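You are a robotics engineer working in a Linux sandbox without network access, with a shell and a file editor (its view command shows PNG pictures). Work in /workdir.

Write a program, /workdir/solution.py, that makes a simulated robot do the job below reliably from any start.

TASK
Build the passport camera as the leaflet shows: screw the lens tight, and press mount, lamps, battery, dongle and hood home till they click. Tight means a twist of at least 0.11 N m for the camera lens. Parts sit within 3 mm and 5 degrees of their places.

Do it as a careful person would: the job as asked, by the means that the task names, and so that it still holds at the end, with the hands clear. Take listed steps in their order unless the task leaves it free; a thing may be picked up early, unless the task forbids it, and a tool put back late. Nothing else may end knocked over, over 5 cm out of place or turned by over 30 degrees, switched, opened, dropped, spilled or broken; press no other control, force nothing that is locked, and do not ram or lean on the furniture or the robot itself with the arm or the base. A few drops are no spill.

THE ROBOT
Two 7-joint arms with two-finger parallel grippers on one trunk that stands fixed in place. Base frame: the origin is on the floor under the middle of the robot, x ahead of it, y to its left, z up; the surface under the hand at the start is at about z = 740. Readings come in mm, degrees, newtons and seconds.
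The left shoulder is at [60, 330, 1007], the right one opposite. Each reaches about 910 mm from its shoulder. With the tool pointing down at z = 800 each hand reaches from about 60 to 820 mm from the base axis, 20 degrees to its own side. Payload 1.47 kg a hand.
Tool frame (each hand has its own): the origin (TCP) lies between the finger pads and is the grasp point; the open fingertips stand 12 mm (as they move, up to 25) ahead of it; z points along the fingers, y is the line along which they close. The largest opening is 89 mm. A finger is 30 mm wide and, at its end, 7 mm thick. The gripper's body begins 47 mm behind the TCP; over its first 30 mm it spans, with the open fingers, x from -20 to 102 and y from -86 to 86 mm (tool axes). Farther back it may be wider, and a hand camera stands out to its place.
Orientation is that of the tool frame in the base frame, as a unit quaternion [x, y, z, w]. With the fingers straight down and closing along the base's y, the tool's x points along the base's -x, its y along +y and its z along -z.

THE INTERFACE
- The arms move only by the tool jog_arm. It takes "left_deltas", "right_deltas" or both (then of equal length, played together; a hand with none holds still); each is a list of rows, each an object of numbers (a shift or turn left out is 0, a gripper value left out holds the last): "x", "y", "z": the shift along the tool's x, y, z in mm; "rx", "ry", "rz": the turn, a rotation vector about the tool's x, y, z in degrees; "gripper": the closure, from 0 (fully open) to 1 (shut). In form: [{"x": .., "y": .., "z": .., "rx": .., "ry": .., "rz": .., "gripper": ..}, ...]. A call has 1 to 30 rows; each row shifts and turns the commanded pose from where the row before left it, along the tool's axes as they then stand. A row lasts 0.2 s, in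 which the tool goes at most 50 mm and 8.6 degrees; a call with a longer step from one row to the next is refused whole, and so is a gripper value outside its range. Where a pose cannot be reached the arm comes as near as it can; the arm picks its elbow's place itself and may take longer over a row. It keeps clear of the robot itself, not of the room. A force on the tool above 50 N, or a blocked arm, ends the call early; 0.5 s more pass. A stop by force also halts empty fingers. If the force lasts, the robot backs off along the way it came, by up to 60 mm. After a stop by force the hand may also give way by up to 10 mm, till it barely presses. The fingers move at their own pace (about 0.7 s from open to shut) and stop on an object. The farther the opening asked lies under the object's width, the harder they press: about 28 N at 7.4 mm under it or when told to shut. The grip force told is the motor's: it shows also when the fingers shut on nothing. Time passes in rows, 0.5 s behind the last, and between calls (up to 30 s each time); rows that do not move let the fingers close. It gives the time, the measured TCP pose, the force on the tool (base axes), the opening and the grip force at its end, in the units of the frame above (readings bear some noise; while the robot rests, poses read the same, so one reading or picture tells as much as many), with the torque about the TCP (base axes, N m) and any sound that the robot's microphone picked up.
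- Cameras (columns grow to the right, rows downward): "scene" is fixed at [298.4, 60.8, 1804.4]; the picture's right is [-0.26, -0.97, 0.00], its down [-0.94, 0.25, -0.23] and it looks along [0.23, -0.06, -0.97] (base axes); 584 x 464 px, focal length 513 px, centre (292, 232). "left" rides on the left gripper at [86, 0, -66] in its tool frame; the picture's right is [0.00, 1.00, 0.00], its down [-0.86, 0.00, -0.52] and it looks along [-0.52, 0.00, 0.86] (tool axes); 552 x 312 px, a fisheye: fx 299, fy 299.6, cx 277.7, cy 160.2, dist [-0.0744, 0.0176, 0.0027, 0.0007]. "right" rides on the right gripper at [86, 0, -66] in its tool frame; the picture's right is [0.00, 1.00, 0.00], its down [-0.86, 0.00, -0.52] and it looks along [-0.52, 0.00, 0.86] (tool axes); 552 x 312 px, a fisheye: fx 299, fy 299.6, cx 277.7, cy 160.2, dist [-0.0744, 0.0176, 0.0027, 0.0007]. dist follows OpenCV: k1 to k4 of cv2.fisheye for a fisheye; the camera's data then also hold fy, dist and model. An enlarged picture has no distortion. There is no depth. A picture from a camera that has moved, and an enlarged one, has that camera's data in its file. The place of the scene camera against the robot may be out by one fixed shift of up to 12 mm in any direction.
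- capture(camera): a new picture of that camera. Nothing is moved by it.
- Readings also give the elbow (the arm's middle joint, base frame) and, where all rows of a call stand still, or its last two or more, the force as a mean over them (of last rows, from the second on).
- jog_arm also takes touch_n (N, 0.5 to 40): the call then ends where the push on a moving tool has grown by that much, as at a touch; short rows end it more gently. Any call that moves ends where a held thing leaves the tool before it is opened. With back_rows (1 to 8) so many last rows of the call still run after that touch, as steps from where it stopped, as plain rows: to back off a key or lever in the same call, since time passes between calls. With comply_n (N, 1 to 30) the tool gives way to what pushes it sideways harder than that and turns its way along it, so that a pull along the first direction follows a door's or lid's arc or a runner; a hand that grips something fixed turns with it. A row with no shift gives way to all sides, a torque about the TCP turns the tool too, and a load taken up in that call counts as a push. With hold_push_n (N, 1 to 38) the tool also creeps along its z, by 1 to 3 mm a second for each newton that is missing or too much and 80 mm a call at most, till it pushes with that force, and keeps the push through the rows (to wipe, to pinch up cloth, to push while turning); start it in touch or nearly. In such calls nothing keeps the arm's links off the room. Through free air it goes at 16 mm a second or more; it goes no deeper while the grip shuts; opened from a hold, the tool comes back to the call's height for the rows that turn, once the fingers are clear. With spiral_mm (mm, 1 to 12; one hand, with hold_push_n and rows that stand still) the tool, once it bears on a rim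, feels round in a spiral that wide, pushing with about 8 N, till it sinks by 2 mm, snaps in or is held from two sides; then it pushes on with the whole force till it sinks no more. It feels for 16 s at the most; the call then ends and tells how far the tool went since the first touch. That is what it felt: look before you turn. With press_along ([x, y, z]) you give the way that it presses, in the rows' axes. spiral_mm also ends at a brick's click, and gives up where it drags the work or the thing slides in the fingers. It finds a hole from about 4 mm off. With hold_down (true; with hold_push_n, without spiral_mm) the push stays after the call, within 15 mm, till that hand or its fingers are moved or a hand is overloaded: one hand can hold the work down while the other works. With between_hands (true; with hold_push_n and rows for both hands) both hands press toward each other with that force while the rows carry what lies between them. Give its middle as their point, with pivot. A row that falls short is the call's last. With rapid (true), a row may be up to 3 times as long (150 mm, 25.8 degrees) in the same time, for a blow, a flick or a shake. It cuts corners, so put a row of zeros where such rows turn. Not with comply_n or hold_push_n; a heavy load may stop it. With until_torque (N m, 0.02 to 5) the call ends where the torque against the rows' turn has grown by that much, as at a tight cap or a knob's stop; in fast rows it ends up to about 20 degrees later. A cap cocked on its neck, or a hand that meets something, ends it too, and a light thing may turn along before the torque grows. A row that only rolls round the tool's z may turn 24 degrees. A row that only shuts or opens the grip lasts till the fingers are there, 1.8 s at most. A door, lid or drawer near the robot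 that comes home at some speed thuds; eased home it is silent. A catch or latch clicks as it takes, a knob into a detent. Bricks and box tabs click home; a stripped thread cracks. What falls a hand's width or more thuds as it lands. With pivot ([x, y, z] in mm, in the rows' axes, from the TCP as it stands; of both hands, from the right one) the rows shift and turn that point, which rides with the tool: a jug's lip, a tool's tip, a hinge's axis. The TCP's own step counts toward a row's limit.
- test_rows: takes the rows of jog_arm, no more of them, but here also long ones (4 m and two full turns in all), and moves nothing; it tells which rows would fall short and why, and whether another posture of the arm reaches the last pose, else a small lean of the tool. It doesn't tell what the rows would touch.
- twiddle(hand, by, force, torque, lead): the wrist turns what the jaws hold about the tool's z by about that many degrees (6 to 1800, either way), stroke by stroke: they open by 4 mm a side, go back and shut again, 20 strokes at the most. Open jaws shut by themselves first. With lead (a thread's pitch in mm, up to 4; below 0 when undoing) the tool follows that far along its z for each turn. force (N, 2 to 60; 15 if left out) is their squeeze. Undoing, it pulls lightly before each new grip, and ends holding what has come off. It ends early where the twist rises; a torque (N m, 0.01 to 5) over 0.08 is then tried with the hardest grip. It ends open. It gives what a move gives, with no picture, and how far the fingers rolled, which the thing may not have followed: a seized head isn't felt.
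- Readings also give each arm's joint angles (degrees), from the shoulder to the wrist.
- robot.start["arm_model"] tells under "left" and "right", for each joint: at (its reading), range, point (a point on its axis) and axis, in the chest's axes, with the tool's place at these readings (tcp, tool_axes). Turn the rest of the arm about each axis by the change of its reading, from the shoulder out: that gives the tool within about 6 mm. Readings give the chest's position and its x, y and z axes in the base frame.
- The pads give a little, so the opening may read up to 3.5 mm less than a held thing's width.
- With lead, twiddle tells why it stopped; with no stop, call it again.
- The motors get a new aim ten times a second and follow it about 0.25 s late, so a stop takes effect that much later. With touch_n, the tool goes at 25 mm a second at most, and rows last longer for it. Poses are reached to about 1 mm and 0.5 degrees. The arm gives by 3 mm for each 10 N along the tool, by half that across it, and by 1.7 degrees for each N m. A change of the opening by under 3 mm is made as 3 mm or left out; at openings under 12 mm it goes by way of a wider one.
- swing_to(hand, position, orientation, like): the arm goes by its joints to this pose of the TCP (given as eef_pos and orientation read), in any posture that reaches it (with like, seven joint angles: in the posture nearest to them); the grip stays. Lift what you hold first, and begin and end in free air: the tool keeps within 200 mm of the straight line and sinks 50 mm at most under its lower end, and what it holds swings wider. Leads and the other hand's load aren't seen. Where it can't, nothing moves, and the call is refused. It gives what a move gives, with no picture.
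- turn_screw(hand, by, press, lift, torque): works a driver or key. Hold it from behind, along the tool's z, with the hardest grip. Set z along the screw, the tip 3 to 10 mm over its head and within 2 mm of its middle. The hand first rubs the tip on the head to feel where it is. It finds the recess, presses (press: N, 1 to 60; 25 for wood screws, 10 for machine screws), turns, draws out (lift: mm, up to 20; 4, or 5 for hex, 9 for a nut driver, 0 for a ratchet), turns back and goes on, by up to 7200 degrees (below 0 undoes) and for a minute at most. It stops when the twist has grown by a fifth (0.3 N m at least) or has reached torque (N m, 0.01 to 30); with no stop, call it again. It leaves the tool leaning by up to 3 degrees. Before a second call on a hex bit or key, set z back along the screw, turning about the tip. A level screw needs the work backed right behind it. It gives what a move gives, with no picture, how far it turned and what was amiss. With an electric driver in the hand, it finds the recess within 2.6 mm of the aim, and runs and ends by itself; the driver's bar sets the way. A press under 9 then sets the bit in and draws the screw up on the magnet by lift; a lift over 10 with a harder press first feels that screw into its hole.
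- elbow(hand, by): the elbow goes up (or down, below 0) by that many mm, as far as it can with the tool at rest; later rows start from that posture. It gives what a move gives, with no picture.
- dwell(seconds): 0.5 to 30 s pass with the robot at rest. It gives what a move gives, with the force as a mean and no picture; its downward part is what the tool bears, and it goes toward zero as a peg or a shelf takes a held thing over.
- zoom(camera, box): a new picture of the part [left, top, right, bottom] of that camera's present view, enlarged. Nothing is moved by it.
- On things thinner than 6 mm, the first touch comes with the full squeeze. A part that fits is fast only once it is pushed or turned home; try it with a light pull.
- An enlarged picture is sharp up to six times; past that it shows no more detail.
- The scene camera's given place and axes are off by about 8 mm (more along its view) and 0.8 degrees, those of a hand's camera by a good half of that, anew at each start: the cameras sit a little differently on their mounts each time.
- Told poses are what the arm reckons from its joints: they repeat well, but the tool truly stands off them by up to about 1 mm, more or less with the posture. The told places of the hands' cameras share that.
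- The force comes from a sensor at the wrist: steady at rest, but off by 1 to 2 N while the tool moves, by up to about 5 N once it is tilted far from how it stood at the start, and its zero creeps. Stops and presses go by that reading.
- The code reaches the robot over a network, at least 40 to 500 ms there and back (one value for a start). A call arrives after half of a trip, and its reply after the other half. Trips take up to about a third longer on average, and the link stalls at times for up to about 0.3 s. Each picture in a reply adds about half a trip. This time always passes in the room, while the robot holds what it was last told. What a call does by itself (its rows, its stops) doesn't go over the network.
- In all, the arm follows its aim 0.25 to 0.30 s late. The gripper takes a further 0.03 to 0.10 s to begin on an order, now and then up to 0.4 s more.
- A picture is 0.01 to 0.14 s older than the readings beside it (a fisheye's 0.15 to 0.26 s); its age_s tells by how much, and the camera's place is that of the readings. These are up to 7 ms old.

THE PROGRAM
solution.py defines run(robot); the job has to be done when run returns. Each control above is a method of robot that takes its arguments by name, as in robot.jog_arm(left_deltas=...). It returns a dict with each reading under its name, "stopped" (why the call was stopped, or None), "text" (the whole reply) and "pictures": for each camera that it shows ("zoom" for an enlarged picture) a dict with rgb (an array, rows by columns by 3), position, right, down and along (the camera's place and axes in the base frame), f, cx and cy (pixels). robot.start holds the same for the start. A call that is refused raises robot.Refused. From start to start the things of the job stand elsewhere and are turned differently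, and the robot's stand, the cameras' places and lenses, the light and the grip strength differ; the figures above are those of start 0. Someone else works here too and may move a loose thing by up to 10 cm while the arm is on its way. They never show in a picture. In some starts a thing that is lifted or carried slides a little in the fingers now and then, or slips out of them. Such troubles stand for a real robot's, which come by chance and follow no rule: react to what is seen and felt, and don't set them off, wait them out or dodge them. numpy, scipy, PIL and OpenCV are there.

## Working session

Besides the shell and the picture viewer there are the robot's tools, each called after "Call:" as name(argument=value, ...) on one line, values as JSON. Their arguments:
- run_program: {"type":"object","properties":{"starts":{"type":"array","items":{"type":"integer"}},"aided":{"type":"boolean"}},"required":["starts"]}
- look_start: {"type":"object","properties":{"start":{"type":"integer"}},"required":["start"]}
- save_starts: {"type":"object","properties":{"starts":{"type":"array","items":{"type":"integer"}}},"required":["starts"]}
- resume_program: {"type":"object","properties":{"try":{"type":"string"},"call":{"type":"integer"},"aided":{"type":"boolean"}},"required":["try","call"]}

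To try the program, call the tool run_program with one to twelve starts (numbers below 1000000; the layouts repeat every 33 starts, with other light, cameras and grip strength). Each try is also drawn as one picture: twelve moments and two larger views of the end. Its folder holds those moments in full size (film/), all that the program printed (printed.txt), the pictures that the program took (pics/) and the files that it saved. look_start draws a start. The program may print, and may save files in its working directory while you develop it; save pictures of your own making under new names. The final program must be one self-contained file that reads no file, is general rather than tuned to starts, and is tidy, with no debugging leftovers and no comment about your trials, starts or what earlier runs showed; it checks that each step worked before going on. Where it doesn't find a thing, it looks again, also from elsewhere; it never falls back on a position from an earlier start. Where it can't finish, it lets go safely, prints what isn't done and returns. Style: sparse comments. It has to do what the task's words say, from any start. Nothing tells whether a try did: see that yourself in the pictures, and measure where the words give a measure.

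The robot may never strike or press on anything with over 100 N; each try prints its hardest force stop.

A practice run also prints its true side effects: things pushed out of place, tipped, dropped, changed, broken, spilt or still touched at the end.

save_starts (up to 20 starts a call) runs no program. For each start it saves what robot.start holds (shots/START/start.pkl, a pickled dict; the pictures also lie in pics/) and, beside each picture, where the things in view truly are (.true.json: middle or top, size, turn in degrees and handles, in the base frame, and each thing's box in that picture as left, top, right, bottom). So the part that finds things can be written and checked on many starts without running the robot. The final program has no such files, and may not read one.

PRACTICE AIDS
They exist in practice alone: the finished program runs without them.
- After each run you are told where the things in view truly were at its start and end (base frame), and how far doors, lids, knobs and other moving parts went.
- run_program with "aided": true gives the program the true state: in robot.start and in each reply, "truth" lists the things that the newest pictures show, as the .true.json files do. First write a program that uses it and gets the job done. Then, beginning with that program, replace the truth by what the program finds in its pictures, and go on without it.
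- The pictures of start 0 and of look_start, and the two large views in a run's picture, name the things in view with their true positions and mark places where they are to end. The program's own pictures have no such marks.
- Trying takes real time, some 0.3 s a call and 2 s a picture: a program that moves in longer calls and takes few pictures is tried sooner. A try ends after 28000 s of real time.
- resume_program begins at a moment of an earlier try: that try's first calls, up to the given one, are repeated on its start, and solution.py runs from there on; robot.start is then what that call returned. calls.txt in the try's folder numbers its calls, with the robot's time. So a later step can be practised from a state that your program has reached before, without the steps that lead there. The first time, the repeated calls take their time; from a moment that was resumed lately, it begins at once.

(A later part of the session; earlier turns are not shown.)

```bash
cd /workdir; python - <<'E'
import re
s=open('v/meas.py').read()
new='''D={
33:"619 21 -94|621 51 772 -94|621 51 783|621 51 777 -94|621 51 801|621 51 827|625 110 681 47 661 6 561 54 617 -9 582 96 576 11 666 90|643 -69 777 -94|569 -64 788 86",
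42:"660 -23 -103|667 6 772 -103|666 6 783|667 6 777 -103|667 6 801|667 6 827|680 64 634 57 699 -45 616 -26 654 -53 725 -7 608 19 717 38|670 -116 777 -103|597 -100 788 78",
43:"474 62 -160|502 72 772 -160|502 71 783|502 72 777 20|502 72 801|502 72 827|445 52 556 46 482 128 528 126 559 92 448 98 522 15 476 18|401 4 777 -161|376 75 788 20",
44:"671 94 -85|669 124 772 -85|669 124 783|669 124 777 95|669 124 801|669 124 827|664 184 729 129 630 78 715 85 674 64 707 170 623 163 609 119|708 9 777 95|634 3 788 95",
46:"653 141 -78|646 170 772 -78|647 170 783|647 170 777 -77|647 170 801|647 170 827|634 229 614 120 679 221 705 183 659 112 596 203 588 158 697 138|701 61 777 102|627 45 788 102",
48:"576 81 174|606 78 772 -5|606 78 783|606 78 777 174|606 78 801|606 78 827|665 72 559 40 644 31 652 116 546 84 568 124 600 18 612 138|485 60 777 -6|493 134 788 174",
52:"650 150 94|652 120 772 -86|652 121 783|652 120 777 94|652 120 801|652 120 827|648 180 592 116 712 124 607 160 656 60 697 81 692 165 612 75|615 236 777 -87|689 241 788 93"}
'''
exec(re.sub(r'D=\{.*?\}\n',new,s,flags=re.S))
E
cmp solution.py runs/061_start52/solution.py && echo "solution.py is the tested file"; wc -l solution.py; grep -n "#" solution.py | grep -v "# ----" | cut -c1-150; grep -n "print(\|^import\|^from" solution.py; cat runs/059_*/printed.txt runs/06[01]_*/printed.txt | sort | uniq -c
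```

```text
33 max mm 1.1 max deg 0.0 sockets ok True
42 max mm 1.5 max deg 1.0 sockets ok True
43 max mm 1.3 max deg 1.0 sockets ok True
44 max mm 0.9 max deg 0.0 sockets ok True
46 max mm 0.8 max deg 1.0 sockets ok True
48 max mm 1.0 max deg 1.0 sockets ok True
52 max mm 1.1 max deg 1.0 sockets ok True
solution.py is the tested file
1840 solution.py
88:# Red, green, blue and spread of hue of each colour, once the table is balanced to TABLE_GREEN.
104:# The colours that a face may show, and the shade that its edges are sought by.
179:# Convex pieces, listed from the bottom up in each thing's own frame.
202:# colour: what it is found by        widths: across its x and y (one if round)
203:# middle: height of the grip point   lows: heights of the fingertips over its underside
204:# rim, catch, drop: how far above home it meets its seat, comes to rest in it, may be let go
205:# press: opening of the fingertips that press it, and height of the face that they press
206:# base: what it is aimed at          lean: largest tilt of the tool at the seat
207:# rests: turns by which it may lie
223:# The leaflet's steps, with each part's place on the housing.
977:                # So low a ring slips out under the pads unless it lies near their lowest corner.
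1251:        # The commanded pose is not told: it is reckoned from the rows and from the mean of the readings.
1353:        # The push has left the commanded pose about a millimetre deeper for each newton.
1630:            # A lens that meets its thread while gripped pries the mount loose, so it is let go just above.
1653:            # It stood on the rim, which tells how far it has slid in the fingers.
1705:            # It clicks only when pressed itself, so the fingers reach down to its two corners without a pin.
1745:        # Two grips crosswise right a lens that stands askew and tell where its axis is.
3:import re
4:from collections import Counter, namedtuple
5:from contextlib import suppress
6:from copy import copy
7:from functools import lru_cache
8:from itertools import product
10:import cv2
11:import numpy as np
12:from scipy.spatial.transform import Rotation
1819:                print(f"Looking again: {setback}")
1834:        print("Not done: " + ", ".join(undone) if undone else "The camera is built.")
      2 Looking again: the dongle is not where it was
      1 Looking again: the emitter is not where it was
      2 Looking again: the fingers missed the pod
      3 Looking again: the part slipped out of the fingers
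      1 Looking again: there was no room to take the dongle
     17 The camera is built.
```

View /workdir/runs/061_start52/film.png

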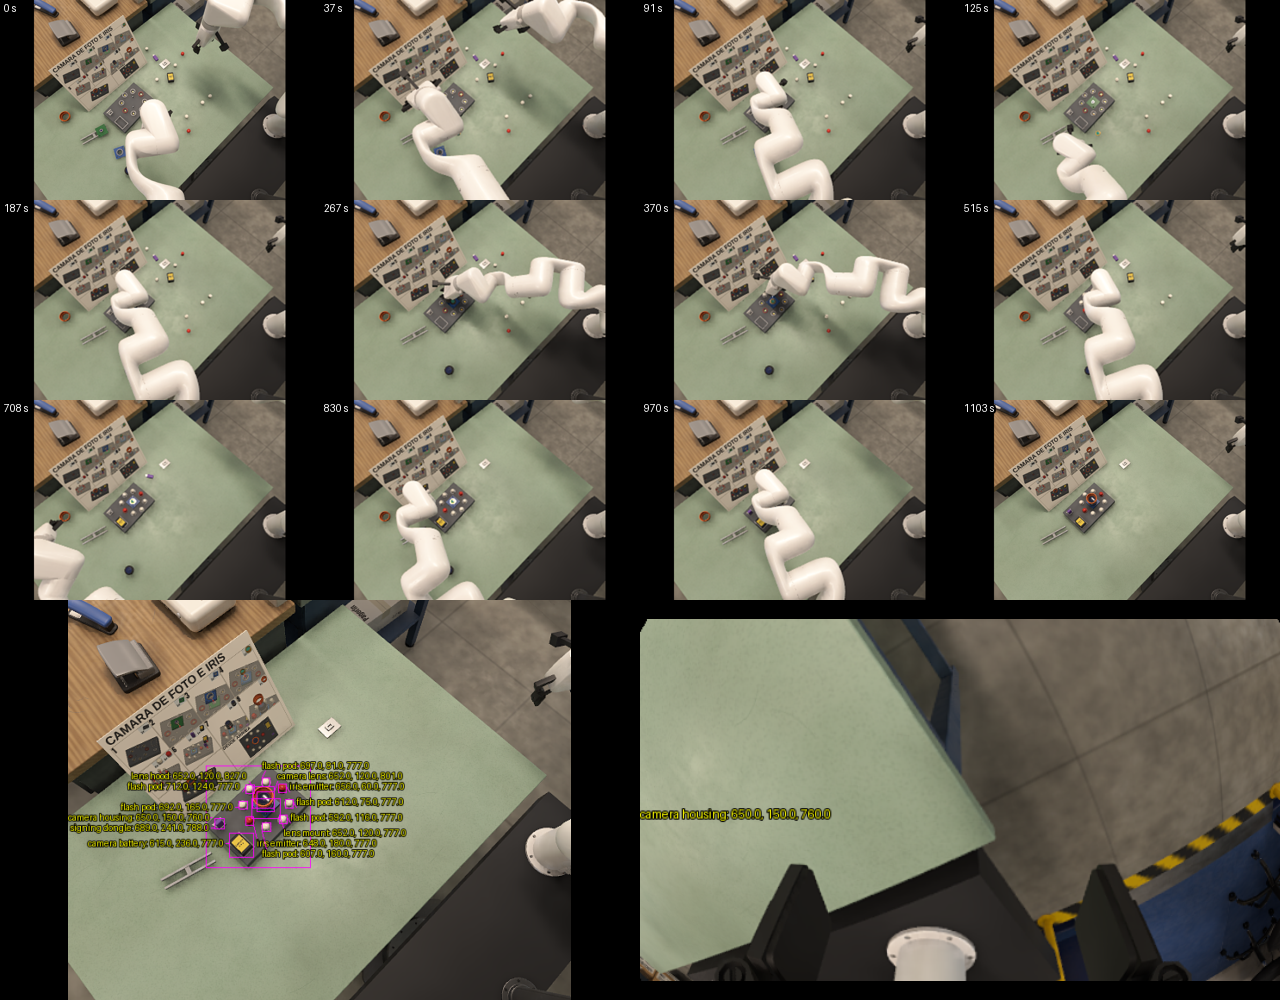

